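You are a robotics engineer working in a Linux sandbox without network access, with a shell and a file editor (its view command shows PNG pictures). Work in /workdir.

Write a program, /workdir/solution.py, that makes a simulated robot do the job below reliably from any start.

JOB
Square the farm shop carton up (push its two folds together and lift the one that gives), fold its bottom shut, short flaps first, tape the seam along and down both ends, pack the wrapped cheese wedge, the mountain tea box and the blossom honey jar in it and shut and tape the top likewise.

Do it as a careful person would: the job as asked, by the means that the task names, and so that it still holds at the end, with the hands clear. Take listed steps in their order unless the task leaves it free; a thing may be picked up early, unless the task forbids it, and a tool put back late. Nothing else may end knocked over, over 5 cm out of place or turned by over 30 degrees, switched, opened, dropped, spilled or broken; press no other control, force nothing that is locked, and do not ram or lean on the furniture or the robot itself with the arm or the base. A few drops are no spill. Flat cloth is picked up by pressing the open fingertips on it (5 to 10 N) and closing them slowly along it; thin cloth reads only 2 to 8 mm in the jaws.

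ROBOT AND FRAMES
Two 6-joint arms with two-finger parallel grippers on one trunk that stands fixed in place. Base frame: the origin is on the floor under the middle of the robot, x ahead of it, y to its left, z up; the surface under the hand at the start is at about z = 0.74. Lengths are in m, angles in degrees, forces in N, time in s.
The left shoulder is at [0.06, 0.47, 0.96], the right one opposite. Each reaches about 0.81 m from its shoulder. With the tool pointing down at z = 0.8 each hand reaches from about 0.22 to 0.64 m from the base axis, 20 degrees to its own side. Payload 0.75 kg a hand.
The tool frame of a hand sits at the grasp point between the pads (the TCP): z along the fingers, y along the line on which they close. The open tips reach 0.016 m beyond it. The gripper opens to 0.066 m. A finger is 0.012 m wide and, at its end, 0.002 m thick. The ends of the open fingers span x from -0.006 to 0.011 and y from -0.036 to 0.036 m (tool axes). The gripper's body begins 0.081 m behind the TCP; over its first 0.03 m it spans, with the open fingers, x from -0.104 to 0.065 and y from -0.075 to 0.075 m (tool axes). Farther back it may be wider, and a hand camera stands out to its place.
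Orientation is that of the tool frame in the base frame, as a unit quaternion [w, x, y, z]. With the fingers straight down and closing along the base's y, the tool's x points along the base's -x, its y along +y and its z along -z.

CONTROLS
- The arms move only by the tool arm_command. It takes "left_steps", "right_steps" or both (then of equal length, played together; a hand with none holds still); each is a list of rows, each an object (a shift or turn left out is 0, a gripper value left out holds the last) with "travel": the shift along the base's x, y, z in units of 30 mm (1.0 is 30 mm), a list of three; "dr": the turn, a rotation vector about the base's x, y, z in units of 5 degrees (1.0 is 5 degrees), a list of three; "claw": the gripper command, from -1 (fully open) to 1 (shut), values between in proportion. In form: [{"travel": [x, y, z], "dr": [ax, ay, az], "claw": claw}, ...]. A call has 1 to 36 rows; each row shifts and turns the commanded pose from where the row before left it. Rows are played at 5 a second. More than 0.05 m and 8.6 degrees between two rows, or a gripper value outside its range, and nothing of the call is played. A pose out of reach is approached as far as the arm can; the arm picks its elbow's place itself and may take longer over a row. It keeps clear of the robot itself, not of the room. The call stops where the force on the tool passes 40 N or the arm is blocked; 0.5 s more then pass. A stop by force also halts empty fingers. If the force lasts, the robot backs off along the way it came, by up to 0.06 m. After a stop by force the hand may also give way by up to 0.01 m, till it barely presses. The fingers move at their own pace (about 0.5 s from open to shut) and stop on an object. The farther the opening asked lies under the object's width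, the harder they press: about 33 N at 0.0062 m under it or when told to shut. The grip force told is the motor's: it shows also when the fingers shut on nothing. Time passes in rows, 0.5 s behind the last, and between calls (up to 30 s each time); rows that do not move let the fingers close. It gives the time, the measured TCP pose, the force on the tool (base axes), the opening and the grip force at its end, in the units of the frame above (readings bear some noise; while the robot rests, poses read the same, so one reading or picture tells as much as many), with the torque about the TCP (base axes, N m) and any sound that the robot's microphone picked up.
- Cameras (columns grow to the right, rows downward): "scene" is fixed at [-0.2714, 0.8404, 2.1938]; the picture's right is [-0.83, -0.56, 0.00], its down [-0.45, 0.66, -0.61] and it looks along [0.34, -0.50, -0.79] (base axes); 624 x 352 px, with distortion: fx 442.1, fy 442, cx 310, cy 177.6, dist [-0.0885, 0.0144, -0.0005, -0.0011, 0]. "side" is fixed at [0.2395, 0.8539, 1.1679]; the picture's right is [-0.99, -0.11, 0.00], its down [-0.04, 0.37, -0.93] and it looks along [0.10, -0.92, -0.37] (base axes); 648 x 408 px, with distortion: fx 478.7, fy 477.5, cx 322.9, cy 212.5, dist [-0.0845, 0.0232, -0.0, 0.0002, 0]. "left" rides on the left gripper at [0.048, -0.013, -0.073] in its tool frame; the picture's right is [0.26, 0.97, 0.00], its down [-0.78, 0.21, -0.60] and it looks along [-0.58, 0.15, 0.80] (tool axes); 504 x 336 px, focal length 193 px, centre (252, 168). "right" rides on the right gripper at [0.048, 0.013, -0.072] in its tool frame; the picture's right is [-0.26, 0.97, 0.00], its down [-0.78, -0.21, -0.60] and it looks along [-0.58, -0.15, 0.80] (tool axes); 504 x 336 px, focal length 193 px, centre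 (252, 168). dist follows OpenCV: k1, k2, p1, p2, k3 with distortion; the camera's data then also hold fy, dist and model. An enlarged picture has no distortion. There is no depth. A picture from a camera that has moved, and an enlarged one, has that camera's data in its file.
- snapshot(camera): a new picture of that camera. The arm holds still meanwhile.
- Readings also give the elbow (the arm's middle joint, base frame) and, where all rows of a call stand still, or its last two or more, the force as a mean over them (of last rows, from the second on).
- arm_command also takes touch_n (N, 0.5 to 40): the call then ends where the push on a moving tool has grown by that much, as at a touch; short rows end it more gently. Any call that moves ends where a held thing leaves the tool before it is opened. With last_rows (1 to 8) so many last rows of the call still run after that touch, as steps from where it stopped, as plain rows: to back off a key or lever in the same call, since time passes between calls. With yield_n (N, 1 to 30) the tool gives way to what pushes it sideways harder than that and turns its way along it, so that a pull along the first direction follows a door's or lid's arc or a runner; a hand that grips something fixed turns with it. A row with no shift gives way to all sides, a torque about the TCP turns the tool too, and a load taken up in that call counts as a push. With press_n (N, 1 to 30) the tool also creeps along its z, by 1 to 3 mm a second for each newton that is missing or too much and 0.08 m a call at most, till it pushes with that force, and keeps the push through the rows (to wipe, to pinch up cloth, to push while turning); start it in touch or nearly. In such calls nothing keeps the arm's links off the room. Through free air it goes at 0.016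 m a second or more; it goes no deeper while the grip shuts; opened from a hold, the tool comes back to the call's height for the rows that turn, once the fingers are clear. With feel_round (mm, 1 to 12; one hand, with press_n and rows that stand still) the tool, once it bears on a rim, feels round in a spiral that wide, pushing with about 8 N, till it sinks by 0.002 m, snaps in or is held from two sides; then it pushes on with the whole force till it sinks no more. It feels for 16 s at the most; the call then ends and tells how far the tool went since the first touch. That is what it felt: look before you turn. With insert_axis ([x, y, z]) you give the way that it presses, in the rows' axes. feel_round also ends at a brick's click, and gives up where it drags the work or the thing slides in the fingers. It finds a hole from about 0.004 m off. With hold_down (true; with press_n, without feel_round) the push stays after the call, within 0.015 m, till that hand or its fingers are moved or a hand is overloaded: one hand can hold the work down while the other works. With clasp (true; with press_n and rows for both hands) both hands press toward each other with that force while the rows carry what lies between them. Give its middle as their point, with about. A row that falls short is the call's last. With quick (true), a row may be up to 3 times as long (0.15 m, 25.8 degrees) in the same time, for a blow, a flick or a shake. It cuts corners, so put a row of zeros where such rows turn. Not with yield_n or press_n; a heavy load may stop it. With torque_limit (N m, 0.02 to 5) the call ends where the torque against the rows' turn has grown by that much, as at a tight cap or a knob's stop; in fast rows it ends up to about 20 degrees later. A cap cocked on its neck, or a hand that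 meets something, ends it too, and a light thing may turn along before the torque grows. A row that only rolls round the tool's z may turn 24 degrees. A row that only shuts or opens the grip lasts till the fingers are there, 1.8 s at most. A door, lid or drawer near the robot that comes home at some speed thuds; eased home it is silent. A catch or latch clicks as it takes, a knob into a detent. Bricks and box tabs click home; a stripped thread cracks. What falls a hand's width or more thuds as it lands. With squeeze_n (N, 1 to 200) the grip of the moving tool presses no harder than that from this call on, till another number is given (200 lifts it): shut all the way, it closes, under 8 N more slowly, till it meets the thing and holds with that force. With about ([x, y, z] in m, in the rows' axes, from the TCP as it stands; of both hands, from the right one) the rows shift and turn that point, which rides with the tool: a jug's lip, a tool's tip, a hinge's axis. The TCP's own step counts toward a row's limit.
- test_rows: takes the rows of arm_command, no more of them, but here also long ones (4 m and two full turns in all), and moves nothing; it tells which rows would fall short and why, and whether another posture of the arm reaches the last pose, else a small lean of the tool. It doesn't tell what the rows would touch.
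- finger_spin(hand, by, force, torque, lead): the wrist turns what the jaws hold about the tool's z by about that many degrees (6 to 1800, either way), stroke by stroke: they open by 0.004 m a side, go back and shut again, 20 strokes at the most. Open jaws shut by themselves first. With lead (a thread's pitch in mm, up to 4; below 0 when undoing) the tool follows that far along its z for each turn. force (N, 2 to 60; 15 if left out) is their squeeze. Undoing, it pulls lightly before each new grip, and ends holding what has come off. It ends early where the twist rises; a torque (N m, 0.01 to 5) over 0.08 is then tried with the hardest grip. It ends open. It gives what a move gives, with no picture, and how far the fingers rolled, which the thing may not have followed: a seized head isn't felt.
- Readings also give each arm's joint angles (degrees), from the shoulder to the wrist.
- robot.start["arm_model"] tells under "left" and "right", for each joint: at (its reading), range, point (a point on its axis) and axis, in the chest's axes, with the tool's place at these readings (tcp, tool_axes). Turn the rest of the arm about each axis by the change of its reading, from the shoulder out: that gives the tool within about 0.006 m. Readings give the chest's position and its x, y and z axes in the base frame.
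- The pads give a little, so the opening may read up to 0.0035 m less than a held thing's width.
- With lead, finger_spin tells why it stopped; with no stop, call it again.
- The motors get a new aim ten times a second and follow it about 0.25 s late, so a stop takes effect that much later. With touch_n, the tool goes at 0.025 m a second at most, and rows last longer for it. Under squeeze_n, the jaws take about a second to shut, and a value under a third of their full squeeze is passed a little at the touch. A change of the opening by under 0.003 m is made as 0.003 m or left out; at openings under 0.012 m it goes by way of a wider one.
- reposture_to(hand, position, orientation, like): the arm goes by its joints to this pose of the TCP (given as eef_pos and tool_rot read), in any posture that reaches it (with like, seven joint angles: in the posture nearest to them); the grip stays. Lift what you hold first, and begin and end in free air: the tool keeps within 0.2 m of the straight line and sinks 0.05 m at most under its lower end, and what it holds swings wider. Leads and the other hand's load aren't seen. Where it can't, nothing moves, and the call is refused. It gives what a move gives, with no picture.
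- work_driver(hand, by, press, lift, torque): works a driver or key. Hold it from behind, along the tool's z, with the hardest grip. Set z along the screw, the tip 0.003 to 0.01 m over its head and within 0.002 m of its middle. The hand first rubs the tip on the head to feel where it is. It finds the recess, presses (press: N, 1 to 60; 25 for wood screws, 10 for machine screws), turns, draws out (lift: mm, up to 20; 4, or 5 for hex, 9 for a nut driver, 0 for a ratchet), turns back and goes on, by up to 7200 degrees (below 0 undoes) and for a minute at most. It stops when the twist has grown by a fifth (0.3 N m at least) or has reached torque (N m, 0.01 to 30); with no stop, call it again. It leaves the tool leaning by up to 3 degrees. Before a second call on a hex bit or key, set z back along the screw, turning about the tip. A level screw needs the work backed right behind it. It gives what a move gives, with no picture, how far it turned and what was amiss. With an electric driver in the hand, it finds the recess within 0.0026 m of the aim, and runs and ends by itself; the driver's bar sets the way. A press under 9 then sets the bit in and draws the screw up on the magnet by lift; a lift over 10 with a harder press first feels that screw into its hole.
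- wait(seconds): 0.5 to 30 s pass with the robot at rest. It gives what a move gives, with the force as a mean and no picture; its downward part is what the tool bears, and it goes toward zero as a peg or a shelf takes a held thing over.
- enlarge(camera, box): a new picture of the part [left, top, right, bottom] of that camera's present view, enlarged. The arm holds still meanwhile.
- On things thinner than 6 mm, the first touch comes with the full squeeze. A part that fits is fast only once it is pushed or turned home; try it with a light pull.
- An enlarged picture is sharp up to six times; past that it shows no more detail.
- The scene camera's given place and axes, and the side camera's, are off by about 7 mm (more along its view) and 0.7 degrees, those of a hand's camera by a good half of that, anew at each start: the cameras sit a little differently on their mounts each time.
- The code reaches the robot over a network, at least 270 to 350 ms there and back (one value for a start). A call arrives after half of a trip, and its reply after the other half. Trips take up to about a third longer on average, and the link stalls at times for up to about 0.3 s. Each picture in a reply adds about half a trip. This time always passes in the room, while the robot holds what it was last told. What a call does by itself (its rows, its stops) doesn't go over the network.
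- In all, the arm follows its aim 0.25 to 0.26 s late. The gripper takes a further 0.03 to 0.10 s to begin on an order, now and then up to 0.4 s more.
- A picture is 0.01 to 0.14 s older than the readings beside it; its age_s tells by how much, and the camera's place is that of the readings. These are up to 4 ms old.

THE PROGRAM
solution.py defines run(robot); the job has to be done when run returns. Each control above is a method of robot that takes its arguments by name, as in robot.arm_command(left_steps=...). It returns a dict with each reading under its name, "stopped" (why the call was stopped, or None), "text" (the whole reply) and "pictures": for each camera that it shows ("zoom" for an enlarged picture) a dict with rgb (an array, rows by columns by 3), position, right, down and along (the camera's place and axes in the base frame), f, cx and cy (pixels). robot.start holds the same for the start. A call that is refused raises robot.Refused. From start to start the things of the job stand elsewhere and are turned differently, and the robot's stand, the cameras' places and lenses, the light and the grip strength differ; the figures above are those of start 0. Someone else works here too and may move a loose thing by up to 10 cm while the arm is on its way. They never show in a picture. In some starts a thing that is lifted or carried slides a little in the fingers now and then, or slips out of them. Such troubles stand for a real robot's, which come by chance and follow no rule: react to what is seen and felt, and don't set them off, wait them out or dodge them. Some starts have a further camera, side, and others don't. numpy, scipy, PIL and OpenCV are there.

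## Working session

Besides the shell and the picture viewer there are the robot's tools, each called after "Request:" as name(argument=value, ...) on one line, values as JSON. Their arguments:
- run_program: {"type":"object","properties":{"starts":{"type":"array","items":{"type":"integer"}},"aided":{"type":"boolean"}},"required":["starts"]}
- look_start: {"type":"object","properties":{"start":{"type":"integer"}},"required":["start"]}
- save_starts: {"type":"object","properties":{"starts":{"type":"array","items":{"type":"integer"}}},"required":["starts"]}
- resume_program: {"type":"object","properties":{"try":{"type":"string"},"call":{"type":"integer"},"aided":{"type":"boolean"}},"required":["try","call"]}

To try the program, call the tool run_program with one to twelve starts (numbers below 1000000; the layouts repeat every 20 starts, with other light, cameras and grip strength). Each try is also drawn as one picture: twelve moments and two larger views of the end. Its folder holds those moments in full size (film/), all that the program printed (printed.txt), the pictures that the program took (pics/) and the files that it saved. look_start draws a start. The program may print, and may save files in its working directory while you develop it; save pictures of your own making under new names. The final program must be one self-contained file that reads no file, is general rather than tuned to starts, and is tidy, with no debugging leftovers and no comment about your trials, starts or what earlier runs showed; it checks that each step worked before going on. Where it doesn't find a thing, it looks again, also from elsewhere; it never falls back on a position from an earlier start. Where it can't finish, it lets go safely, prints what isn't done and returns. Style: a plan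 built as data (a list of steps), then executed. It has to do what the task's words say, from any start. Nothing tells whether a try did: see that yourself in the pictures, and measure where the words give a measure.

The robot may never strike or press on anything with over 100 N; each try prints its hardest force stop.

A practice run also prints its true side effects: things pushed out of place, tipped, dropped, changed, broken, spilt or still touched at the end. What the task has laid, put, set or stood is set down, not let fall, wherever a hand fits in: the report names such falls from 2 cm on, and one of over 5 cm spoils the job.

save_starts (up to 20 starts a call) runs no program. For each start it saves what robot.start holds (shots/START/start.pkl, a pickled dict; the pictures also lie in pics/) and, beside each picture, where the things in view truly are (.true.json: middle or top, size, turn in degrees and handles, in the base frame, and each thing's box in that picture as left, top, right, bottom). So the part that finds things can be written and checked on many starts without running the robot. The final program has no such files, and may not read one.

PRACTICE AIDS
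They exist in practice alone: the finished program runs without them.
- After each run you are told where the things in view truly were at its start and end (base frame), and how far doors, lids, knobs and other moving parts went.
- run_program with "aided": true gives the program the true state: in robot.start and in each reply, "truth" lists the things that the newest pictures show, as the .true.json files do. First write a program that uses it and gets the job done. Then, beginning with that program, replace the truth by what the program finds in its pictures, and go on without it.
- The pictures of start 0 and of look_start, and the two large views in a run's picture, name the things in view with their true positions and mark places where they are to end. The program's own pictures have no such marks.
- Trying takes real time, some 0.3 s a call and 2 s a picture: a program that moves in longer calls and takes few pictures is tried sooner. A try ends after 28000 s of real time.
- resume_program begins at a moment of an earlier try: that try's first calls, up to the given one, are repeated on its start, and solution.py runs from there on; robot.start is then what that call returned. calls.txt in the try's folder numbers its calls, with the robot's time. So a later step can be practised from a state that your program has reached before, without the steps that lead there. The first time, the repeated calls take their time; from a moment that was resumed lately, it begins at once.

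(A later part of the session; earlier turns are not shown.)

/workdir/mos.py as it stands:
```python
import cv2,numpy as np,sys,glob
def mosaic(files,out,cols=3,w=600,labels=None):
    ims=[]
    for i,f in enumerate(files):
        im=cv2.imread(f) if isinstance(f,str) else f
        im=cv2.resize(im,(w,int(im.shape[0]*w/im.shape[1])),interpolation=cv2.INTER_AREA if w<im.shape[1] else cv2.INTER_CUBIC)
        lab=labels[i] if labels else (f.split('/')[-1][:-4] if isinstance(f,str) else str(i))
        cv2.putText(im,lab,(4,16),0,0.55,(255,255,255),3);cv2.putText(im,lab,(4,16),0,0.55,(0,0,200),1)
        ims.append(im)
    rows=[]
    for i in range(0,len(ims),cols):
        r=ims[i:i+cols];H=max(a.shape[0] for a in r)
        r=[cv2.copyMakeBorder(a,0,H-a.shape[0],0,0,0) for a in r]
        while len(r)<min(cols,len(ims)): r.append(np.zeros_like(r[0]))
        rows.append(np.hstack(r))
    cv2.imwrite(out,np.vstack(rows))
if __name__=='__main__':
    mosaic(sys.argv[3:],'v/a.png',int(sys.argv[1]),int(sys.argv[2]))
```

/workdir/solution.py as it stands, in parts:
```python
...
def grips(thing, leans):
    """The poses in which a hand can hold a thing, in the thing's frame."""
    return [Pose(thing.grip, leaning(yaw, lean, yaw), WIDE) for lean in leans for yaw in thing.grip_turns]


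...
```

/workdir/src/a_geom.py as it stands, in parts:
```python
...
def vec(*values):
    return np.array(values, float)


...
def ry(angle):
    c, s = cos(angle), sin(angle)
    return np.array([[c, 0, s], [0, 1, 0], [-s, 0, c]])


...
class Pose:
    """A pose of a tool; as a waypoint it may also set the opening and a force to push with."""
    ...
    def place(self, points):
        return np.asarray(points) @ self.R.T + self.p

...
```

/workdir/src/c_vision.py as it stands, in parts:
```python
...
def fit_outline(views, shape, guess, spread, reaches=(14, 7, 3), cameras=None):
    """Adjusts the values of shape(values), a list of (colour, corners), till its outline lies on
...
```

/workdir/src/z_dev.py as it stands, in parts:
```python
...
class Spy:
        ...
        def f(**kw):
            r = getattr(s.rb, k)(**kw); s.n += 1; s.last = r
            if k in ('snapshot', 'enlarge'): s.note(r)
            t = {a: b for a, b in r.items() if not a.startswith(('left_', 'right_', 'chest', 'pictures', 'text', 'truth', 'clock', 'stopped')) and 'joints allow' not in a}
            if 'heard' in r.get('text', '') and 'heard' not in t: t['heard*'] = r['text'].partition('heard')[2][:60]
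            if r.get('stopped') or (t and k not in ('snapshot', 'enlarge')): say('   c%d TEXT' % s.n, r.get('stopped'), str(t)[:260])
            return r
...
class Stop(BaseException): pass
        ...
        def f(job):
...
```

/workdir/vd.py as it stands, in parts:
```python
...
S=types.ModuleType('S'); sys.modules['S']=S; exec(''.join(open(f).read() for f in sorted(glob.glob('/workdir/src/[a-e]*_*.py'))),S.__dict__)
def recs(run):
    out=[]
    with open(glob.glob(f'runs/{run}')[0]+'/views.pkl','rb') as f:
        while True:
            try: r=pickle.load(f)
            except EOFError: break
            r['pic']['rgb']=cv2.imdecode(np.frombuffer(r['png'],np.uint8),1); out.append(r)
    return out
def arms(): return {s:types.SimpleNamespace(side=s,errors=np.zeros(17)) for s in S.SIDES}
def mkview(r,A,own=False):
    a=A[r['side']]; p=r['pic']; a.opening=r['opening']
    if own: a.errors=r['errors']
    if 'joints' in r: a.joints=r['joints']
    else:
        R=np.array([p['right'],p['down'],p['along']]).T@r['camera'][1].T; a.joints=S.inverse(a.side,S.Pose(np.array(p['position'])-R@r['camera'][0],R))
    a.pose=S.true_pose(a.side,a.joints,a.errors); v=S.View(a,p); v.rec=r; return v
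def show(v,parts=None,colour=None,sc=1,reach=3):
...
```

```bash
cd /workdir; sed -n 1,140p src/c_vision.py; ls runs | tail -8; cat st.sh tp.sh lg.sh
```

```text
# ---------------------------------------------------------------------------------------------
# Seeing: pictures, and fitting a thing's outline to them
# ---------------------------------------------------------------------------------------------

COLOURS = {     # ranges of hue (degrees) and saturation
    "card": ((24, 39), (0.23, 0.58)),
    "yellow": ((38.5, 70), (0.2, 0.64)),
    "gold": ((33.5, 58), (0.55, 1)),
    "green": ((85, 175), (0.13, 1)),
    "red": ((-15, 14), (0.42, 1)),
    "tape": ((17, 37), (0.57, 1))}
LABELLED = ("yellow", "green")          # things of these colours bear white print
PLATFORM = block([-0.2, 0.19], [-0.66, 0.66], [0.79, 0.835])


class View:
    """A picture from a hand camera, with its colours made neutral and the robot masked out."""

    def __init__(self, arm, picture):
        self.arm, self.joints, self.tool = arm, arm.joints, arm.pose
        self.on_hand = mounting(arm, picture)
        self.focal, self.centre = picture["f"], vec(picture["cx"], picture["cy"]) - 0.5
        rgb = cv2.GaussianBlur(picture["rgb"].astype(np.float32), (0, 0), 0.6) + 1
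        tints = (rgb / rgb.mean(2, keepdims=True))[(rgb.min(2) > 50) & (rgb.max(2) < 235)][::7]
        cast = np.ones(3)
        for within in (0.2, 0.1, 0.05):
            cast = np.median(np.r_[[cast], tints[np.abs(tints - cast).max(1) < within]], axis=0)
        rgb = (rgb / cast).astype(np.float32)
        hue, self.saturation, self.value = cv2.split(cv2.cvtColor(rgb, cv2.COLOR_RGB2HSV))
        self.hue, self.chroma = wrap(hue), rgb - rgb.mean(2, keepdims=True)
        finger = np.r_[block([-0.006, 0.011], [-0.003, 0.005], [0.018]),
                       block([-0.028, 0.028], [0.003, 0.029], [-0.045])] + Y * arm.opening / 2
        self.past_fingers = ~self.cover([self.tool.place(finger), self.tool.place(finger * (1, -1, 1))])
        self.known = self.past_fingers & ~self.cover([PLATFORM]) & (self.value > 35)
        self.maps = {}

    def camera(self, errors=None):
        """The camera's true pose, by the arm's known errors or by trial ones."""
        errors = self.arm.errors if errors is None else errors
        tool = true_pose(self.arm.side, self.joints, errors)
        return Pose(tool.place(self.on_hand.p + errors[CAMERA_SHIFT]),
                    tool.R @ turn(errors[CAMERA_TURN]) @ self.on_hand.R)

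    def project(self, points, camera=None):
        camera = camera or self.camera()
        local = (points - camera.p) @ camera.R
        return self.centre + self.focal * local[..., :2] / np.maximum(local[..., 2:], 0.005)

    def on_level(self, pixel, height):
        """The point at a given height that a pixel shows."""
        camera = self.camera()
        ray = camera.R @ np.r_[(pixel - self.centre) / self.focal, 1]
        return camera.p + ray * (height - camera.p[2]) / min(ray[2], -0.01)

    def cover(self, solids, camera=None):
        """The pixels that convex solids cover."""
        camera = camera or self.camera()
        mask = np.zeros(self.value.shape, np.uint8)
        for corners in solids:
            depth = (corners - camera.p) @ camera.R[:, 2] - 0.005
            cuts = [a + (b - a) * da / (da - db) for a, da in zip(corners[depth > 0], depth[depth > 0])
                    for b, db in zip(corners[depth <= 0], depth[depth <= 0])]
            if depth.max() > 0:
                pixels = self.project(np.array([*corners[depth > 0], *cuts]), camera)
                cv2.fillConvexPoly(mask, cv2.convexHull(np.int32(pixels * 4)), 1, shift=2)
        return mask > 0

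    def evidence(self, colour):
        """For each pixel 1 where it has the colour, -1 where it has not and 0 where it is hidden."""
        if colour not in self.maps:
            hues, saturations = COLOURS[colour]
            mask = ((hues[0] < self.hue) & (self.hue < hues[1]) & (self.value > (25 if colour == "red" else 42))
                    & (saturations[0] < self.saturation) & (self.saturation <= saturations[1]))
            mask = cv2.medianBlur(mask.astype(np.uint8), 3) > 0
            if colour in LABELLED:
                mask = binary_fill_holes(mask)
            telling = (self.value > 65 * (colour != "red")) & ((self.value < 240) | (colour not in LABELLED))
            self.maps[colour] = np.where(mask, 1, -1 * telling).astype(np.float32) * self.known
        return self.maps[colour]


def sample(image, pixels):
    return map_coordinates(image, [pixels[..., 1], pixels[..., 0]], order=1)


def outline(view, parts, camera):
    """Points on the outline of convex parts: the two corners that each lies between, its share of
    the way from one to the other, its outward normal in the picture and its part's colour."""
    rows, first = [], 0
    covers = {colour: view.cover([c for other, c in parts if other == colour], camera).astype(np.float32)
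              for colour in {colour for colour, _ in parts}}
    for colour, corners in parts:
        pixels = view.project(corners, camera)
        hull = cv2.convexHull(pixels.astype(np.float32), returnPoints=False)[:, 0]
        ahead = (corners - camera.p) @ camera.R[:, 2] > 0.01
        for a, b in zip(hull, np.roll(hull, -1)):
            side = pixels[b] - pixels[a]
            count = min(int(norm(side) / 6 + 0.7), 60) * (ahead[a] and ahead[b])
            rows += [(first + a, first + b, (k + 0.5) / count, side[1] / norm(side), -side[0] / norm(side),
                      list(COLOURS).index(colour)) for k in range(count)]
        first += len(corners)
    rows = np.array(rows).reshape(-1, 6)
    beyond = view.project(points_of(rows, parts), camera) + 3 * rows[:, 3:5]
    for colour, cover in covers.items():
        rows[(rows[:, 5] == list(COLOURS).index(colour)) & (sample(cover, beyond) > 0.5), 5] = -1
    return rows[rows[:, 5] >= 0]


def points_of(rows, parts):
    corners = np.concatenate([corners for _, corners in parts])
    a, b, share = corners[rows[:, 0].astype(int)], corners[rows[:, 1].astype(int)], rows[:, 2:3]
    return a + (b - a) * share


def match_edges(view, parts, camera, reach):
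    """The outline's points that have an edge of their colour within reach (pixels), where those
    edges lie, and how many points are in plain sight."""
    rows = outline(view, parts, camera)
    pixels, normals = view.project(points_of(rows, parts), camera), rows[:, 3:5]
    steps = np.arange(-reach - 3, reach + 4)
    lines = pixels[:, None] + steps[:, None] * normals[:, None]
    profile = np.zeros(lines.shape[:2])
    for k in np.unique(rows[:, 5]):
        profile[rows[:, 5] == k] = sample(view.evidence(list(COLOURS)[int(k)]), lines[rows[:, 5] == k])
    pairs = (profile[:, 1:] + profile[:, :-1]) / 2
    strength = np.minimum(pairs[:, :-5], -pairs[:, 5:])
    best = (np.minimum(strength, 0.7) - 0.2 * np.abs(steps[3:-3]) / reach).argmax(1)
    found = strength[np.arange(len(rows)), best] > 0.5
    near = steps[3:-3][best, None] + np.arange(-3.5, 3.6, 0.5)
    lines = pixels[:, None] + near[..., None] * normals[:, None]
    tones = np.stack([sample(view.chroma[..., k], lines) for k in range(3)], axis=2)
    change = np.linalg.norm(tones[:, 2:] - tones[:, :-2], axis=2)
    weight = np.maximum(change - 0.5 * change.max(1, keepdims=True, initial=0), 0) + 1e-9
    edges = pixels + normals * ((weight * near[:, 1:-1]).sum(1) / weight.sum(1))[:, None]
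    in_sight = np.abs(profile[:, [reach, -reach - 1]]).min(1) > 0.9
    return rows[found], edges[found], int((in_sight | found).sum())


@dataclass
083_start0
083_start1
083_start14
083_start2
084_start1
084_start2
084_start4
084_start5
#!/bin/bash
for d in runs/$1_*; do echo "$(basename $d): $(grep '^==' $d/log.txt | tail -1)"; grep -h "FAILED\|Error\|TEXT [^N]\|thud" $d/log.txt | cut -c1-${W:-190}; done
#!/bin/bash
# tp.sh RUN_start FROM TO : log without move lines
W=${W:-130} ./lg.sh $1 ${2:-7} ${3:-30} "TEXT None\|search\|^ c[0-9]* [lr] " 
#!/bin/bash
# lg.sh RUN_start STEP_FROM [STEP_TO] [grep -v pattern]
f=$(ls -d runs/$1)/log.txt; awk -v a=$2 -v b=${3:-$2} '/^== /{k=$2} k>=a&&k<=b' $f | grep -v "${4:-^zzzz}" | grep -v '^  File\|^    [a-z]\|^Trace\|^ *[~^]' | sed 's/  */ /g; s/\[ /[/g; s/ \]/]/g; s/\b0\././g;' | cut -c1-${W:-200}
```

```bash
cd /workdir; W=170 ./lg.sh 084_start4 8 10 "TEXT None\|search" | head -90; grep -n "cal " -A1 runs/084_start*/log.txt | cut -c1-200
```

```text
== 8 take the tape gun (call 174)
 c175 r [.299 -.421 1.063] e [-1.1 -.8 2.8] [.2 -.6 -.3] F [6 1 4] w .0659 q [11 -22 112 0 91 1]
 c176 r [.272 -.456 1.078] e [-1. .3 2.1] [-.1 -.3 .4] F [7 1 3] w .0659 q [16 -30 116 -14 93 16]
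 c178 r [.416 -.553 1.037] e [-. .3 -.5] [.4 -.1 .2] F [-9 1 -2] w .0659 q [-2 2 94 -22 88 2]
 c180 r [.373 -.682 .884] e [-1.6 1.2 -.1] [-.2 .5 -.1] F [2 -1 4] w .0659 q [-34 12 109 -1 60 147]
 c182 r [.373 -.682 .819] e [-.4 .2 -.1] [-.2 .4 -.3] F [2 -1 4] w .0659 q [-34 20 112 -1 49 147]
 c184 r [.373 -.681 .789] e [-.6 1.5 .1] [.2 .2 -.2] F [2 0 4] w .0659 q [-34 24 113 0 44 145]
 c185 r [.373 -.681 .759] e [-.8 1.6 .3] [.1 .1 .1] F [2 0 8] w .0659 q [-34 28 114 0 39 145]
 c187 r [.447 -.682 .91] e [-1.6 .3 -3.8] [.2 .6 .4] F [-10 5 -6] w .0197 q [-29 21 90 -1 70 150]
 c189 r [.371 -.45 1.098] e [.9 -.4 -1.7] [-.3 .8 -.] F [10 2 0] M [-.2 .2 .] w .0195 q [4 -8 92 -1 98 164]
== 9 tape the bottom's far end (call 189)
 c191 r [.368 -.45 1.099] e [-2.3 .2 -1.] [.7 .6 -.1] F [-3 -1 -8] M [.4 -.1 -.] w .0195 q [3 -9 92 0 98 -87]
 c192 r [.459 -.011 1.132] e [-.6 2.2 -2.5] [.6 .5 .1] F [-8 -9 -8] M [. .4 .] w .0193 q [51 19 63 -7 48 -24]
 HELD c193 tape gun [3. 5. -1. 4.] sup .50 err mm [8. 7. -3.]
 c194 r [.496 -.024 1.071] e [1.8 -3. -4.5] [.3 .6 -.2] F [-12 -12 -10] M [.3 -.1 -.1] w .0193 q [44 28 57 4 54 -29]
c196 125 0 -45 f9 e -2 0 -2 M-1.2 @126 -22 -37 p78 ax 8 14 in -11 -7 8 C -8 -9 -1 
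..c200 125 0 -24 f9 e -2 1 -4 M-.7 @127 -21 -18 p78 ax 8 14 in -11 -7 8 C -8 -10 -1 
c206 125 13 -45 f10 e -7 0 -2 M-1.1 @126 -11 -40 p77 ax 7 14 in -9 -8 10 C -9 -9 -1 R
c210 125 13 -24 f10 e -6 2 -3 M-1.0 @127 -10 -20 p77 ax 9 15 in -11 -8 11 C -9 -9 -2 R
c214 125 13 -3 f10 e -8 3 1 M-.8 @124 -12 6 p78 ax 9 15 in -12 -9 10 C -9 -9 -2 R
c218 91 13 12 f10 e 0 0 6 M-.7 @95 -4 14 p72 ax 1 -11 in -6 -7 -1 C -9 -9 -2 
c220 84 13 12 f10 e 1 -3 6 M-.7 @91 -6 14 p72 ax 2 -11 in -6 -7 -2 C -9 -9 -2 R
..c224 63 13 12 f10 e 1 -1 2 M-.3 @89 -10 13 p66 ax 3 -9 in -8 -7 3 C -9 -9 -2 
..c230 91 13 12 f12 e 1 0 7 M-.6 @89 -5 13 p74 ax -2 -11 in -3 -7 -2 C -9 -9 -2 
..c234 70 13 12 f12 e 2 -1 4 M-.5 @85 -13 13 p69 ax 2 -9 in -6 -7 1 C -9 -9 -2 
..c238 49 13 12 f12 e 5 -2 0 M-.7 @83 -17 13 p65 ax 3 -8 in -7 -7 4 C -9 -9 -2 
..c244 91 26 12 f12 e 1 -1 7 M-.6 @89 4 13 p74 ax 1 -10 in -6 -8 -2 C -9 -9 -2 
..c248 70 26 12 f12 e 1 -1 4 M-.4 @85 1 13 p69 ax 2 -9 in -6 -7 1 C -9 -9 -2 
..c252 49 26 12 f12 e 4 -3 1 M-.7 @81 -4 13 p65 ax 3 -8 in -7 -7 4 C -9 -10 -2 
c255 35 26 12 f12 e 6 -3 -1 M-.8 @74 -8 12 p64 ax 3 -7 in -7 -8 4 C -9 -10 -2 R
..== 10 tape the bottom's seam and near end (call 258)
 c259 l [.322 .152 .98] e [-1.5 -.3 -.2] [.1 -.5 .4] F [5 -8 1] w .0398 q [-60 -2 113 27 48 129]
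c260 25 26 24 f0 e 0 1 -1 M0.3 @27 8 21 p49 ax -5 9 in -5 -8 -3 C -9 -7 -2 R
c263 47 26 12 f10 e 2 1 -1 M-1.0 @60 -0 12 p44 ax -4 -8 in -6 -8 4 C -9 -8 -1 R
c265 40 26 12 f10 e 5 -1 -1 M-.8 @56 -4 12 p44 ax -4 -8 in -6 -8 4 C -9 -8 -1 R
c269 19 26 12 f10 e 4 0 -5 M-.8 @37 -9 12 p41 ax -3 -5 in -9 -9 5 C -9 -8 -1 R
..c273 -2 26 12 f10 e 4 2 -8 M-.8 @18 -14 11 p39 ax -4 -3 in -9 -10 5 C -9 -8 -1 
c277 -16 26 24 f0 e 2 0 -1 M0.1 @-14 3 20 p44 ax -7 9 in -4 -9 -4 C -9 -8 -1 R
c280 26 26 12 f12 e 1 1 -2 M-1.1 @40 -14 10 p43 ax -2 -3 in -9 -10 5 C -10 -8 -2 R
..c284 5 26 12 f12 e 4 0 -9 M-.8 @29 -21 11 p39 ax -3 -1 in -10 -10 7 C -10 -8 -2 
..c288 -16 26 12 f12 e 4 1 -9 M-.8 @7 -21 11 p38 ax -3 -1 in -10 -10 7 C -10 -8 -2 
c292 -30 26 24 f0 e 1 0 -2 M0.1 @-29 -1 20 p43 ax -9 9 in -3 -10 -3 C -10 -8 -2 SR
c294 26 39 24 f0 e 1 4 -11 M0.2 @29 16 13 p47 ax -8 10 in -3 -10 -3 C -10 -8 -2 S
c296 26 39 12 f12 e 1 1 -3 M-1.1 @41 -3 10 p43 ax -3 -3 in -9 -11 5 C -10 -8 -2 R
c299 12 39 12 f12 e 4 1 -8 M-.7 @38 -9 11 p39 ax -3 -1 in -10 -11 7 C -10 -8 -2 R
c303 -9 39 12 f12 e 5 1 -9 M-.7 @17 -9 11 p38 ax -3 -1 in -10 -10 7 C -10 -8 -2 R
c306 -23 39 12 f12 e 6 1 -11 M-.9 @2 -11 10 p37 ax -4 -1 in -10 -11 7 C -10 -8 -2 R
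c310 -44 39 12 f12 e 4 2 -11 M-.7 @-19 -11 11 p35 ax -5 -1 in -10 -11 8 C -10 -8 -2 R
c313 -58 39 12 f12 e 6 2 -10 M-.7 @-33 -10 11 p34 ax -5 -1 in -10 -10 8 C -10 -8 -2 R
. c316 l [.475 .094 1.001] e [-1.2 .7 -.8] [. .1 .3] F [-9 6 -2] w .0297 q [-32 28 69 -32 66 160]
 c317 l [.435 -.021 .941] e [-1.6 -.4 -.6] [-.2 -.1 -.3] F [5 -4 6] w .0294 q [-45 39 61 -29 57 150]
 c318 l [.434 -.023 .94] e [-2.5 -2.7 8.2] [-.9 .1 .1] F [1 0 24] w .0273 q [-45 39 62 -30 56 150]
c320 -58 39 12 f10 e 0 3 -4 M-1.0 @-44 -3 11 p36 ax -9 -7 in -4 -12 7 C -9 -12 -2 
..c324 -70 39 12 f10 e 2 2 -8 M-.8 @-52 -9 10 p35 ax -10 -5 in -5 -13 8 C -9 -12 -2 
c326 -74 39 12 f10 e 3 2 -8 M-.7 @-58 -22 10 p35 ax -10 -0 in -9 -15 7 C -9 -12 -2 R
..c330 -86 39 12 f10 e 4 2 -8 M-.7 @-71 -24 10 p34 ax -10 -0 in -9 -16 7 C -9 -12 -2 
..c334 -98 39 12 f10 e 6 2 -8 M-.6 @-81 -24 9 p34 ax -11 -0 in -9 -16 7 C -9 -12 -2 
..c338 -110 39 12 f10 e 5 1 -8 M-.7 @-94 -24 9 p33 ax -10 0 in -10 -16 7 C -9 -12 -2 
c342 -70 39 12 f12 e -1 3 -9 M-1.0 @-55 -13 10 p35 ax -6 0 in -11 -13 8 C -9 -12 -2 
..c346 -82 39 12 f12 e 4 2 -10 M-.9 @-61 -16 10 p33 ax -7 -0 in -10 -13 9 C -9 -12 -2 
..c350 -94 39 12 f12 e 5 2 -10 M-.9 @-74 -19 10 p33 ax -7 0 in -11 -13 9 C -9 -13 -2 
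..c354 -106 39 12 f12 e 4 2 -11 M-.9 @-85 -17 11 p32 ax -7 0 in -11 -13 10 C -9 -13 -2 
..c358 -118 39 12 f12 e 5 2 -11 M-.9 @-98 -19 10 p31 ax -8 -0 in -11 -13 9 C -9 -13 -2 
c361 -122 39 24 f0 e 1 2 -1 M0.0 @-133 -28 24 p37 ax -24 6 in 6 -22 -1 C -9 -13 -2 S
c364 -70 52 12 f12 e 2 3 -10 M-1.0 @-65 -51 10 p36 ax -20 3 in -4 -26 10 C -9 -13 -2 
..c368 -82 52 12 f12 e 4 2 -11 M-.8 @-76 -58 11 p35 ax -21 4 in -5 -26 10 C -9 -13 -2 
..c372 -94 52 12 f12 e 3 2 -12 M-.8 @-91 -61 10 p34 ax -21 5 in -6 -27 10 C -9 -13 -2 
..c376 -106 52 12 f12 e 5 2 -12 M-.7 @-101 -62 11 p33 ax -22 5 in -6 -27 11 C -9 -13 -2 
.. c381 TEXT stopped in row 3 (right hand): the force on the tool passed its limit at 40 N (the readings are from after the stop); the commanded pose is now the measured 
 FAILED c381 an arm was stopped on its way ['tape_near_end:1803', 'tape_seam:1741', 'set_roller:1687']
runs/084_start1/log.txt:25:   cal [ 0.335 -0.391 -5.163] support 0.94 [0.9 0.9 0.8 0.9 0.9 0.9 0.9 0.9 0.9 0.9 0.9 0.9 0.9 0.8 0.8 0.9 0.8 0.9] 
runs/084_start1/log.txt-26-     [-1.   0.  -0.1  0.8 -1.6  1.7] [-0.4 -0.1  0.1 -2.4  2.2 -4.7]
--
runs/084_start2/log.txt:25:   cal [ 0.459 -0.158 -8.071] support 0.93 [0.9 0.9 0.9 0.8 0.9 0.8 0.8 0.9 0.8 0.8 0.9 0.8 0.9 0.9 0.9 0.9 0.9 0.9] 
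runs/084_start2/log.txt-26-     [-1.2  0.1 -0.4  3.  -2.1  1.9] [-2.4  0.3 -0.2  6.5  0.1  1.1]
--
runs/084_start4/log.txt:25:   cal [ 0.309 -0.256  6.638] support 0.90 [0.9 0.9 0.7 0.8 0.9 0.9 0.8 0.8 0.9 0.9 0.8 0.9 0.8 0.9 0.8 0.9 0.8 0.7] 
runs/084_start4/log.txt-26-     [ 0.1 -0.2  0.1  0.1  0.2 -4.5] [-0.1  0.1  0.1  0.5 -0.8  0.3]
--
runs/084_start5/log.txt:25:   cal [ 0.309 -0.245 -3.021] support 0.92 [0.9 0.9 0.7 0.9 0.8 0.9 0.8 0.7 0.9 0.9 0.8 0.9 0.8 0.9 0.9 0.9 0.8 0.9] 
runs/084_start5/log.txt-26-     [-0.4  0.2  0.   1.1 -1.6  1.1] [-0.  -0.  -0.2  0.7 -0.8  4.6]
```

```bash
cd /workdir; W=170 ./lg.sh 084_start1 8 10 "TEXT None\|search" | head -90; sed -n '/^class Thing/,/^def search/p' src/c_vision.py | head -90
```

```text
== 8 take the tape gun (call 186)
 c187 r [.3 -.423 1.064] e [-.1 -2.8 4.] [.4 -.3 -.3] F [8 2 3] w .0657 q [11 -22 111 3 88 5]
 c188 r [.271 -.456 1.077] e [-2.8 -.5 1.1] [.1 .2 .3] F [4 1 4] w .0657 q [16 -30 116 -11 90 21]
 c190 r [.427 -.57 1.035] e [2.3 .3 -2.] [.2 .1 .1] F [-8 1 -3] w .0657 q [-4 4 92 -19 84 5]
 c192 r [.379 -.693 .884] e [-1.8 2. -.] [.4 .2 .] F [2 -1 4] w .0657 q [-35 14 106 3 58 155]
 c194 r [.377 -.692 .818] e [-2.4 1.9 -.7] [.4 .1 -.4] F [2 -2 4] w .0657 q [-35 21 110 3 47 155]
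 c196 r [.381 -.694 .79] e [.7 .6 .6] [.2 -.2 .2] F [2 -1 4] w .0657 q [-35 26 110 3 42 154]
 c197 r [.379 -.694 .758] e [-1.3 .6 -.5] [. .1 .2] F [2 -1 5] w .0657 q [-35 30 111 3 37 154]
 c199 r [.453 -.702 .91] e [-2.3 -1.2 -3.5] [.1 .6 -.] F [-11 6 -4] w .0195 q [-30 24 85 2 69 159]
 c201 r [.371 -.451 1.097] e [.7 -.5 -3.1] [-.3 .9 .2] F [6 0 -3] M [-.2 -. -.] w .0191 q [4 -8 92 2 95 169]
== 9 tape the bottom's far end (call 201)
 c203 r [.369 -.45 1.099] e [-.7 .1 -.9] [-.1 .6 .3] F [6 1 -2] M [.3 .2 .] w .0191 q [4 -9 92 3 95 -82]
 c204 r [.464 -.013 1.131] e [-.5 .4 -3.9] [-.4 .7 -.3] F [-9 -11 -9] M [-. .3 .] w .0191 q [51 20 62 -6 46 -18]
 HELD c205 tape gun [-1. 4. -2. 1.] sup .62 err mm [1. -8. -2.]
 c206 r [.501 -.024 1.07] e [2.3 -2.1 -2.8] [-.1 .4 -.3] F [-11 -11 -8] M [. .1 -.] w .0191 q [44 26 62 10 44 -26]
c208 125 0 -45 f9 e 5 -4 -3 M-1.6 @126 -6 -45 p81 ax 2 8 in -7 -1 5 C -13 -3 1 R
c210 125 0 -38 f9 e 5 -3 -5 M-1.4 @125 -7 -39 p81 ax 4 8 in -9 -1 4 C -13 -3 1 R
c214 125 0 -17 f9 e 4 -3 -5 M-1.1 @126 -9 -19 p81 ax 6 9 in -11 -1 4 C -13 -3 1 R
c216 125 0 24 f0 e 2 4 -12 M0.3 @143 7 15 p72 ax 1 5 in -8 -1 2 C -14 -3 1 R
c219 91 0 12 f10 e 12 -5 -17 M-.7 @124 -16 1 p67 ax 2 -8 in -9 -1 2 C -14 -3 1 R
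c223 86 0 12 f10 e 0 0 -3 M-.5 @100 -1 14 p69 ax 3 -11 in -9 -1 1 C -14 -3 1 
c227 65 0 12 f10 e 4 -2 -3 M-.4 @87 -4 14 p68 ax 2 -11 in -8 -1 1 C -14 -3 1 R
c230 51 0 12 f10 e 5 -1 -4 M-.3 @77 -6 13 p67 ax 3 -10 in -9 -1 2 C -14 -3 1 R
c234 30 0 12 f10 e 4 -2 -4 M-.5 @55 -6 13 p67 ax 3 -10 in -9 -1 1 C -14 -3 1 R
..== 10 tape the bottom's seam and near end (call 237)
 c238 l [.329 .152 .98] e [-1.1 -.5 .2] [.3 . .2] F [5 -9 0] w .0396 q [-58 -1 112 24 50 126]
c239 25 0 24 f0 e -3 1 -3 M0.4 @39 4 28 p45 ax -2 6 in -7 -1 1 C -13 0 1 R
c242 42 0 12 f10 e -2 1 -2 M-1.0 @49 -5 14 p44 ax -1 -12 in -8 -1 2 C -13 -0 1 R
c246 21 0 12 f10 e 2 1 -5 M-.8 @35 -9 13 p42 ax -2 -11 in -8 -1 3 C -13 -0 1 R
c250 -0 0 12 f10 e 1 1 -7 M-.9 @15 -9 13 p40 ax -1 -10 in -8 -1 3 C -13 -0 1 R
c253 -14 0 12 f10 e 1 0 -6 M-.8 @1 -9 13 p39 ax -1 -10 in -8 -1 3 C -13 -0 1 R
c257 -35 0 12 f10 e 1 2 -6 M-.8 @-21 -7 12 p38 ax -2 -11 in -8 -1 3 C -13 -0 1 R
c260 -49 0 12 f10 e 0 1 -6 M-.7 @-37 -8 12 p37 ax -2 -10 in -8 -1 3 C -13 -0 1 R
.. c264 l [.483 .092 1.004] e [1.3 -. 2.] [-.1 . .1] F [-12 6 -3] w .0297 q [-31 29 65 -32 70 154]
 c265 l [.437 -.021 .941] e [-3.3 -.5 -.8] [.1 -. -.1] F [2 -1 4] w .0297 q [-44 39 60 -30 60 144]
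 c266 l [.437 -.023 .94] e [-3.8 -2.9 8.] [-.8 .1 -.1] F [0 1 24] w .0281 q [-44 39 60 -31 59 145]
c267 -49 0 24 f0 e -3 0 -4 M0.3 @-48 -0 18 p42 ax -6 6 in -5 -3 -4 C -13 -3 1 R
c269 -49 0 12 f10 e -3 1 -4 M-1.2 @-39 -3 14 p37 ax -3 -12 in -7 -1 3 C -13 -3 1 
..c273 -61 0 12 f10 e 2 2 -5 M-1.0 @-44 -6 13 p36 ax -3 -11 in -7 -1 4 C -13 -3 1 
c276 -69 0 12 f10 e 1 2 -5 M-1.0 @-55 -6 12 p36 ax -3 -11 in -7 -1 3 C -13 -3 1 R
..c280 -81 0 12 f10 e 2 1 -5 M-1.0 @-65 -5 13 p34 ax -3 -11 in -7 -1 4 C -13 -3 1 
c283 -89 0 12 f10 e 1 1 -5 M-.9 @-75 -6 12 p34 ax -3 -11 in -7 -1 3 C -13 -3 1 R
..c287 -101 0 12 f10 e 0 1 -5 M-1.0 @-89 -6 13 p34 ax -4 -11 in -6 -1 3 C -13 -3 1 
c289 -105 0 12 f10 e -1 1 -5 M-.9 @-92 -8 13 p33 ax -4 -11 in -7 -1 4 C -13 -3 1 R
 c292 l [.437 -.023 .94] e [-3.7 -2.6 7.8] [-.9 .2 -.2] F [-6 6 19] w .0277 q [-44 39 60 -31 59 145]
c294 -129 0 -16 f7 e -5 -4 -2 M1.0 @-128 -7 -14 p18 ax 14 10 in -3 -1 -4 C -8 -4 5 R
c298 -129 0 -37 f7 e -8 -5 0 M0.9 @-128 -4 -25 p15 ax 14 11 in -3 -2 -4 C -8 -4 5 R
c302 -129 0 -58 f7 e -8 -6 0 M0.9 @-128 -5 -46 p15 ax 14 11 in -3 -2 -4 C -7 -4 6 R
c305 -129 0 -48 f3 e -5 -3 -10 M0.5 @-132 -4 -56 p48 ax 16 13 in -3 -2 -4 C -8 -5 6 S
 c307 r [.133 .113 1.13] e [-3.6 -.5 -2.3] [-.1 .7 .1] F [4 -16 -9] M [.3 .4 .2] w .0185 q [99 28 54 -52 71 24]
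 c308 l [.439 -.021 .985] e [-1.1 -1.3 -6.9] [.7 .7 .1] F [2 -2 -5] w .0297 q [-44 39 51 -27 68 139]
 c309 l [.301 .42 1.063] e [.8 -.2 3.2] [. -.4 .4] F [6 -1 2] w .0657 q [-10 -22 111 -1 92 -4]
class Thing:
    """A rigid thing on the table; its place is its x, y and yaw."""
    name: str
    parts: list                 # (colour, corners) in its own frame; it is spotted by the first
    turns: range                # the yaws from which it is fitted
    room: np.ndarray            # half its length, half its width, and its height
    grip: np.ndarray = None     # where the TCP holds it, in its own frame
    grip_turns: tuple = None    # the hand's yaws about it
    grip_width: float = None

    def shape(self, place):
        return self.posed(table_frame(place))

    def posed(self, frame):
        return [(colour, frame.place(corners)) for colour, corners in self.parts]

    def footprint(self, place):
        return table_frame(place).place(block(np.linspace(-1, 1, 7), (-1, 0, 1), [0]) * self.room)

    def touches(self, place, points, margin):
        frame = table_frame(place)
        return bool((np.abs((points - frame.p) @ frame.R) < self.room + margin).all(1).any())


CHEESE = Thing("cheese wedge", [("yellow", np.r_[block([-0.0595], [-0.0265, 0.0265], [0, 0.038]),
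                                                 block([0.0595], [-0.012, 0.012], [0, 0.038])])],
               range(0, 360, 20), vec(0.06, 0.026, 0.04), vec(-0.008, 0, 0.03), (0, 180), 0.04)
TEA = Thing("tea box", [("green", block([-0.0545, 0.0545], [-0.0255, 0.0255], [0, 0.039]))],
            range(0, 180, 20), vec(0.055, 0.026, 0.04), vec(0, 0, 0.03), (0, 180), 0.051)
JAR = Thing("honey jar", [("gold", drum(0, 0, 0.021, [0.043, 0.062]))],
            range(1), vec(0.026, 0.026, 0.062), vec(0, 0, 0.05), tuple(range(0, 360, 30)), 0.043)
HANDLE = rounded((-0.192, -0.0575), (-0.039, -0.015), (0.012, 0.046), 0.006)
GUN = Thing("tape gun", [("red", drum(0, 0, 0.0364, [0.053, 0.054])), ("tape", drum(0, 0, 0.0538, [0.004, 0.054])),
                         ("red", HANDLE)],
            range(0, 360, 15), vec(0.19, 0.075, 0.06), vec(-0.0817, -0.027, 0.019), (180, 187, 173, 194), 0.023)
FLAT_CARTON = Thing("flat carton", [(colour, corners - Z * TABLE) for colour, corners in lying_carton((0, 0, 0, FLAT))],
                    range(-90, 90, 15), vec(0.127, 0.187, 0.012))
GOODS = (CHEESE, TEA, JAR)
ROLLER = vec(0.1053, -0.0618, 0.029)    # the middle of the gun's roller, in the gun's frame
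ROLLER_RADIUS, ROLLER_HALF = 0.012, 0.025


def likely_places(views, thing):
    """Rough places of a thing, by how well it would cover patches of its colour, the best first."""
    colour, corners = thing.parts[0]
    shifts = block(*[(-0.05, 0, 0.05) if thing is FLAT_CARTON else [0]] * 2, [0])
    places = [np.r_[spot, yaw] + shift for spot in blobs(views[0], colour, TABLE + corners[:, 2].mean())
              for shift in shifts for yaw in thing.turns]
    scores = np.array([covered(views, thing.shape(place)).sum() for place in places])
    return [places[k] for k in np.argsort(-scores)[:5] if scores[k] > 0]


def search(views, thing, known=None):
```

```bash
cd /workdir; for d in runs/07[5-9]* runs/08*; do grep -A4 "HELD.*tape gun" $d/log.txt | grep "HELD\|@" | sed 's/  */ /g' | awk -v d=$(basename $d) '/HELD/{h=$0; n=0; next} n==0{print d, h, "|", substr($0, index($0,"@")); n=1}' | cut -c1-170; done; cat vd.py; cat t12.py | head -40
```

```text
080_start10  HELD c196 tape gun [-3. 3. -1. 3.] sup 0.59 err mm [ 4. 10. -0.] | @126 -4 -49 p81 ax 3 6 in -6 -0 4 C -11 -15 -1 R
081_start10  HELD c196 tape gun [-3. 3. -2. 3.] sup 0.54 err mm [ 6. 10. 1.] | @125 -6 -48 p80 ax 5 7 in -8 -1 4 C -10 -16 -1 R
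083_start0  HELD c171 tape gun [ 4. 1. -1. 16.] sup 0.79 err mm [ 2. 9. -2.] | @123 -0 -43 p79 ax 3 6 in -3 -0 7 C -4 -9 -2 R
083_start0  HELD c510 tape gun [-5. 1. -3. 5.] sup 0.53 err mm [-7. 1. -4.] | @126 -2 -49 p80 ax 5 2 in -9 4 5 C -2 -3 1 R
083_start14  HELD c176 tape gun [-2. 3. -2. 4.] sup 0.58 err mm [-1. 2. 3.] | @126 -6 -50 p80 ax 3 7 in -6 -1 4 C -4 -7 -1 R
083_start14  HELD c504 tape gun [-2. 2. -3. 3.] sup 0.63 err mm [-1. 3. 2.] | @124 -15 -50 p80 ax 3 7 in -6 -1 4 C 1 -1 -1 
083_start2  HELD c178 tape gun [-3. 3. -2. 5.] sup 0.55 err mm [4. 5. 0.] | @126 -3 -49 p80 ax 4 6 in -7 0 5 C -12 -14 -0 R
084_start1  HELD c205 tape gun [-1. 4. -2. 1.] sup 0.62 err mm [ 1. -8. -2.] | @126 -6 -45 p81 ax 2 8 in -7 -1 5 C -13 -3 1 R
084_start4  HELD c193 tape gun [ 3. 5. -1. 4.] sup 0.50 err mm [ 8. 7. -3.] | @126 -22 -37 p78 ax 8 14 in -11 -7 8 C -8 -9 -1 
import pickle,cv2,numpy as np,glob,types,time,sys
from mos import mosaic
np.set_printoptions(precision=3,suppress=True,linewidth=200)
S=types.ModuleType('S'); sys.modules['S']=S; exec(''.join(open(f).read() for f in sorted(glob.glob('/workdir/src/[a-e]*_*.py'))),S.__dict__)
def recs(run):
    out=[]
    with open(glob.glob(f'runs/{run}')[0]+'/views.pkl','rb') as f:
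        while True:
            try: r=pickle.load(f)
            except EOFError: break
            r['pic']['rgb']=cv2.imdecode(np.frombuffer(r['png'],np.uint8),1); out.append(r)
    return out
def arms(): return {s:types.SimpleNamespace(side=s,errors=np.zeros(17)) for s in S.SIDES}
def mkview(r,A,own=False):
    a=A[r['side']]; p=r['pic']; a.opening=r['opening']
    if own: a.errors=r['errors']
    if 'joints' in r: a.joints=r['joints']
    else:
        R=np.array([p['right'],p['down'],p['along']]).T@r['camera'][1].T; a.joints=S.inverse(a.side,S.Pose(np.array(p['position'])-R@r['camera'][0],R))
    a.pose=S.true_pose(a.side,a.joints,a.errors); v=S.View(a,p); v.rec=r; return v
def show(v,parts=None,colour=None,sc=1,reach=3):
    im=v.rec['pic']['rgb'][:,:,::-1].copy()
    if colour:
        e=v.evidence(colour); im[e==0]=im[e==0]//2+(60,0,0); im[e>0]=im[e>0]//2+(0,110,0)
    im=cv2.resize(im,None,fx=sc,fy=sc,interpolation=cv2.INTER_CUBIC)
    if parts is not None:
        for p in v.project(S.points_of(S.outline(v,parts,v.camera()),parts)): cv2.circle(im,tuple(np.int32(np.clip((p+.5)*sc-.5,-1e4,1e4)*4)),4,(255,0,255),-1,shift=2)
        for p in S.match_edges(v,parts,v.camera(),reach)[1]: cv2.circle(im,tuple(np.int32(((p+.5)*sc-.5)*4)),3,(0,255,255),-1,shift=2)
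    return im
def truth(R):
    T={}
    for r in R: T.update(r['truth'])
    return T
from vd import *
import sys
A=arms(); ims=[]
for a in sys.argv[1:]:
    run,n=a.split(':'); r=[r for r in recs(run) if r['n']==int(n)][0]; v=mkview(r,A,True)
    known=S.Pose(S.vec(.012,0,.001),S.ry(-43))@S.grips(S.GUN,[0])[0].inverted
    im=show(v,sc=2); G=v.tool@known
    for s in v.project(G.place(S.GUN_EDGES)): cv2.circle(im,tuple(np.int32((s.mean(0)+.5)*2)),2,(255,0,255),-1)
    for z in (.004,.054):
      for k in range(48,100,4): cv2.putText(im,str(k),tuple(np.int32((v.project(G.place(S.RIM[k]+S.Z*z))+.5)*2)),0,.4,(0,255,0))
    ims+=[im[:500,:700]]
mosaic(ims,'v/a.png',2,700)
```

```bash
cd /workdir; cat > t29.py <<'E'
from vd import *
import sys
A=arms(); ims=[]
for a in sys.argv[1:]:
    run,n=a.split(':'); r=[r for r in recs(run) if r['n']==int(n)][0]; v=mkview(r,A,True); v.known[:]=True
    known=S.Pose(S.X*.01,S.ry(-44))@S.grips(S.GUN,[0])[0].inverted
    pose=lambda d,x,y,z: S.Pose(S.vec(x,y,z),S.ry(-d))@known
    shape=lambda val:[('red',(v.tool@pose(*val)).place(S.HANDLE))]
    fit=max((S.fit_outline([v],shape,(d,0,0,0),(5,.01,.0015,.005),(30,15,7,3)) for d in (0,-8,8)),key=lambda f:f.matched.sum())
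    print(a,(fit.values*(1,1e3,1e3,1e3)).round(1),fit.support,r['opening'])
    ims+=[show(v,shape(fit.values),None,2)[:, :]]
mosaic(ims,'v/a.png',2,800)
E
python3 t29.py 084_start4:193 084_start1:205 083_start0:171 083_start0:510
```

```text
084_start4:193 [ 3.1  5.1 -1.2  3.5] 0.504424778761062 0.0193
084_start1:205 [-1.5  3.6 -2.3  0.9] 0.6226415094339622 0.0191
083_start0:171 [ 3.9  0.8 -0.6 16.1] 0.7927927927927928 0.0216
083_start0:510 [-5.   1.4 -2.6  5.3] 0.5272727272727272 0.0207
```

View /workdir/v/a.png

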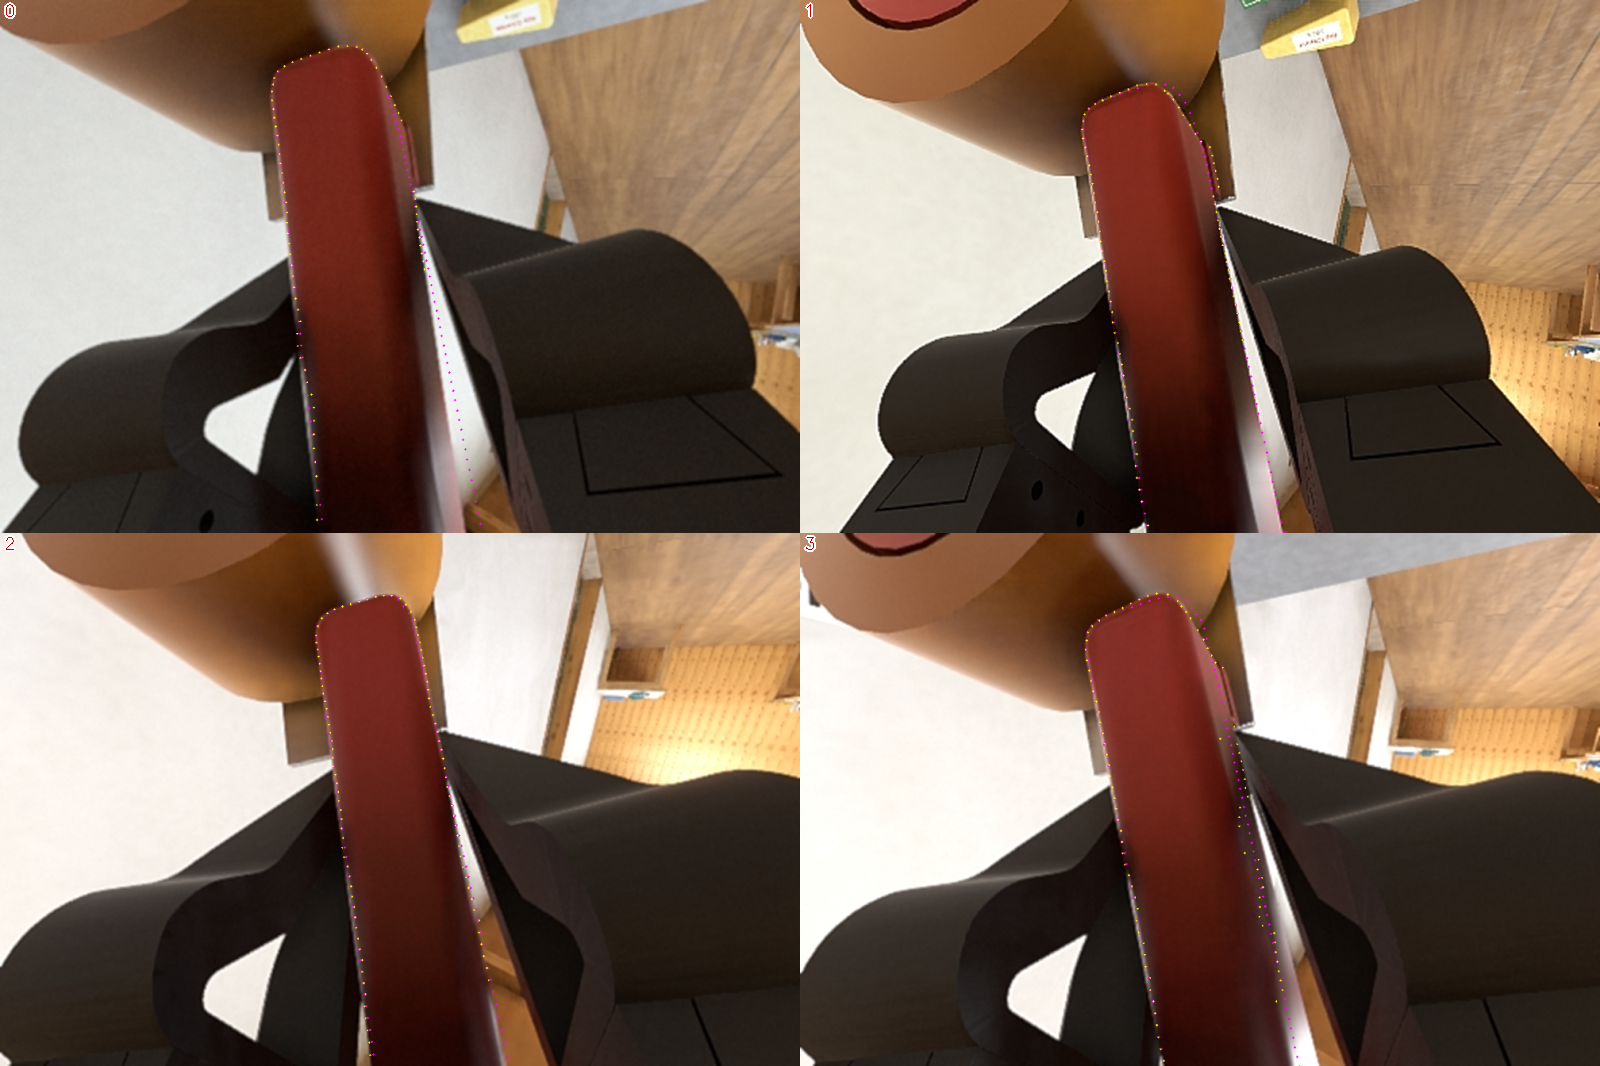

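```bash
cd /workdir; sed -n '/^class Fit/,/^@dataclass(frozen\|^def carton_parts\|^def blobs/p' src/c_vision.py | head -75; cat > t30.py <<'E'
from vd import *
import sys,os
A=arms(); D=[]; seen=set()
for d in sorted(glob.glob('runs/0[5-9]*')):
    if not os.path.exists(d+'/views.pkl'): continue
    try: R=recs(d[5:])
    except Exception as e: continue
    for r in R:
        t=[v for k,v in r['truth'].items() if k.endswith('tape gun')]
        if r['side']=='right' and .017<r['opening']<.026 and t and t[0].get('handles') and 'joints' in r and r['tag'] in (9,22,21,20,8):
            key=(d.split('_')[1],tuple(np.round(r['joints'],0)),round(t[0]['tilt']))
            if key in seen: continue
            seen.add(key); r['run']=d[5:]; r['t']=t[0]; D.append(r)
pickle.dump(D,open('/tmp/gunviews.pkl','wb')); print(len(D),[(r['run'],r['n']) for r in D])
E
python3 t30.py
```

```text
class Fit:
    values: np.ndarray
    matched: np.ndarray     # by view: points of the outline that lie on an edge
    in_sight: np.ndarray    # by view: points of the outline that are not hidden

    @property
    def support(self):
        return self.matched.sum() / (self.in_sight.sum() + 5)


def fit_outline(views, shape, guess, spread, reaches=(14, 7, 3), cameras=None):
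    """Adjusts the values of shape(values), a list of (colour, corners), till its outline lies on
    the views' edges. spread says how far each value is likely to be from its guess."""
    fixed = [view.camera() for view in views]
    cameras = cameras or (lambda _: fixed)
    guess, spread = np.asarray(guess, float), np.asarray(spread, float)

    def misses(scaled):
        values = guess + scaled * spread
        parts = shape(values)
        return [((view.project(points_of(rows, parts), camera) - edges) * rows[:, 3:5]).sum(1)
                for view, camera, (rows, edges, _) in zip(views, cameras(values), matches)]

    def costs(scaled):
        pixels = np.concatenate(misses(scaled))
        return np.r_[pixels / (1 + (pixels / slack) ** 2) ** 0.35, 2 * scaled]

    scaled = np.zeros(len(guess))
    for reach in reaches:
        values, slack = guess + scaled * spread, reach / 3
        parts = shape(values)
        matches = [match_edges(view, parts, camera, reach) for view, camera in zip(views, cameras(values))]
        scaled = least_squares(costs, scaled, max_nfev=5).x
    return Fit(guess + scaled * spread, np.array([(np.abs(m) < 1.5).sum() for m in misses(scaled)]),
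               np.array([count for _, _, count in matches]))


def covered(views, parts):
    """The evidence for the parts' colours in all the pixels that they cover."""
    return np.concatenate([view.evidence(colour)[view.cover([c for other, c in parts if other == colour])]
                           for view in views for colour in {colour for colour, _ in parts}])


def overlap(views, parts):
    evidence = covered(views, parts)
    return evidence.sum() / (np.abs(evidence).sum() + 100)


def blobs(view, colour, height):
35 [('053_start10', 169), ('054_start10', 167), ('054_start10', 170), ('054_start10', 172), ('054_start10', 174), ('054_start10', 177), ('055_start10', 170), ('058_start10', 170), ('062_start10', 170), ('063_start10', 170), ('064_start10', 170), ('066_start10', 170), ('066_start10', 403), ('067_start3', 208), ('067_start8', 184), ('068_start3', 212), ('068_start8', 191), ('069_start8', 191), ('075_start8', 407), ('077_start3', 212), ('079_start0', 171), ('079_start0', 393), ('079_start10', 196), ('079_start10', 462), ('079_start14', 176), ('079_start3', 214), ('080_start10', 196), ('081_start10', 196), ('083_start0', 171), ('083_start0', 510), ('083_start14', 176), ('083_start14', 504), ('083_start2', 178), ('084_start1', 205), ('084_start4', 193)]
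```

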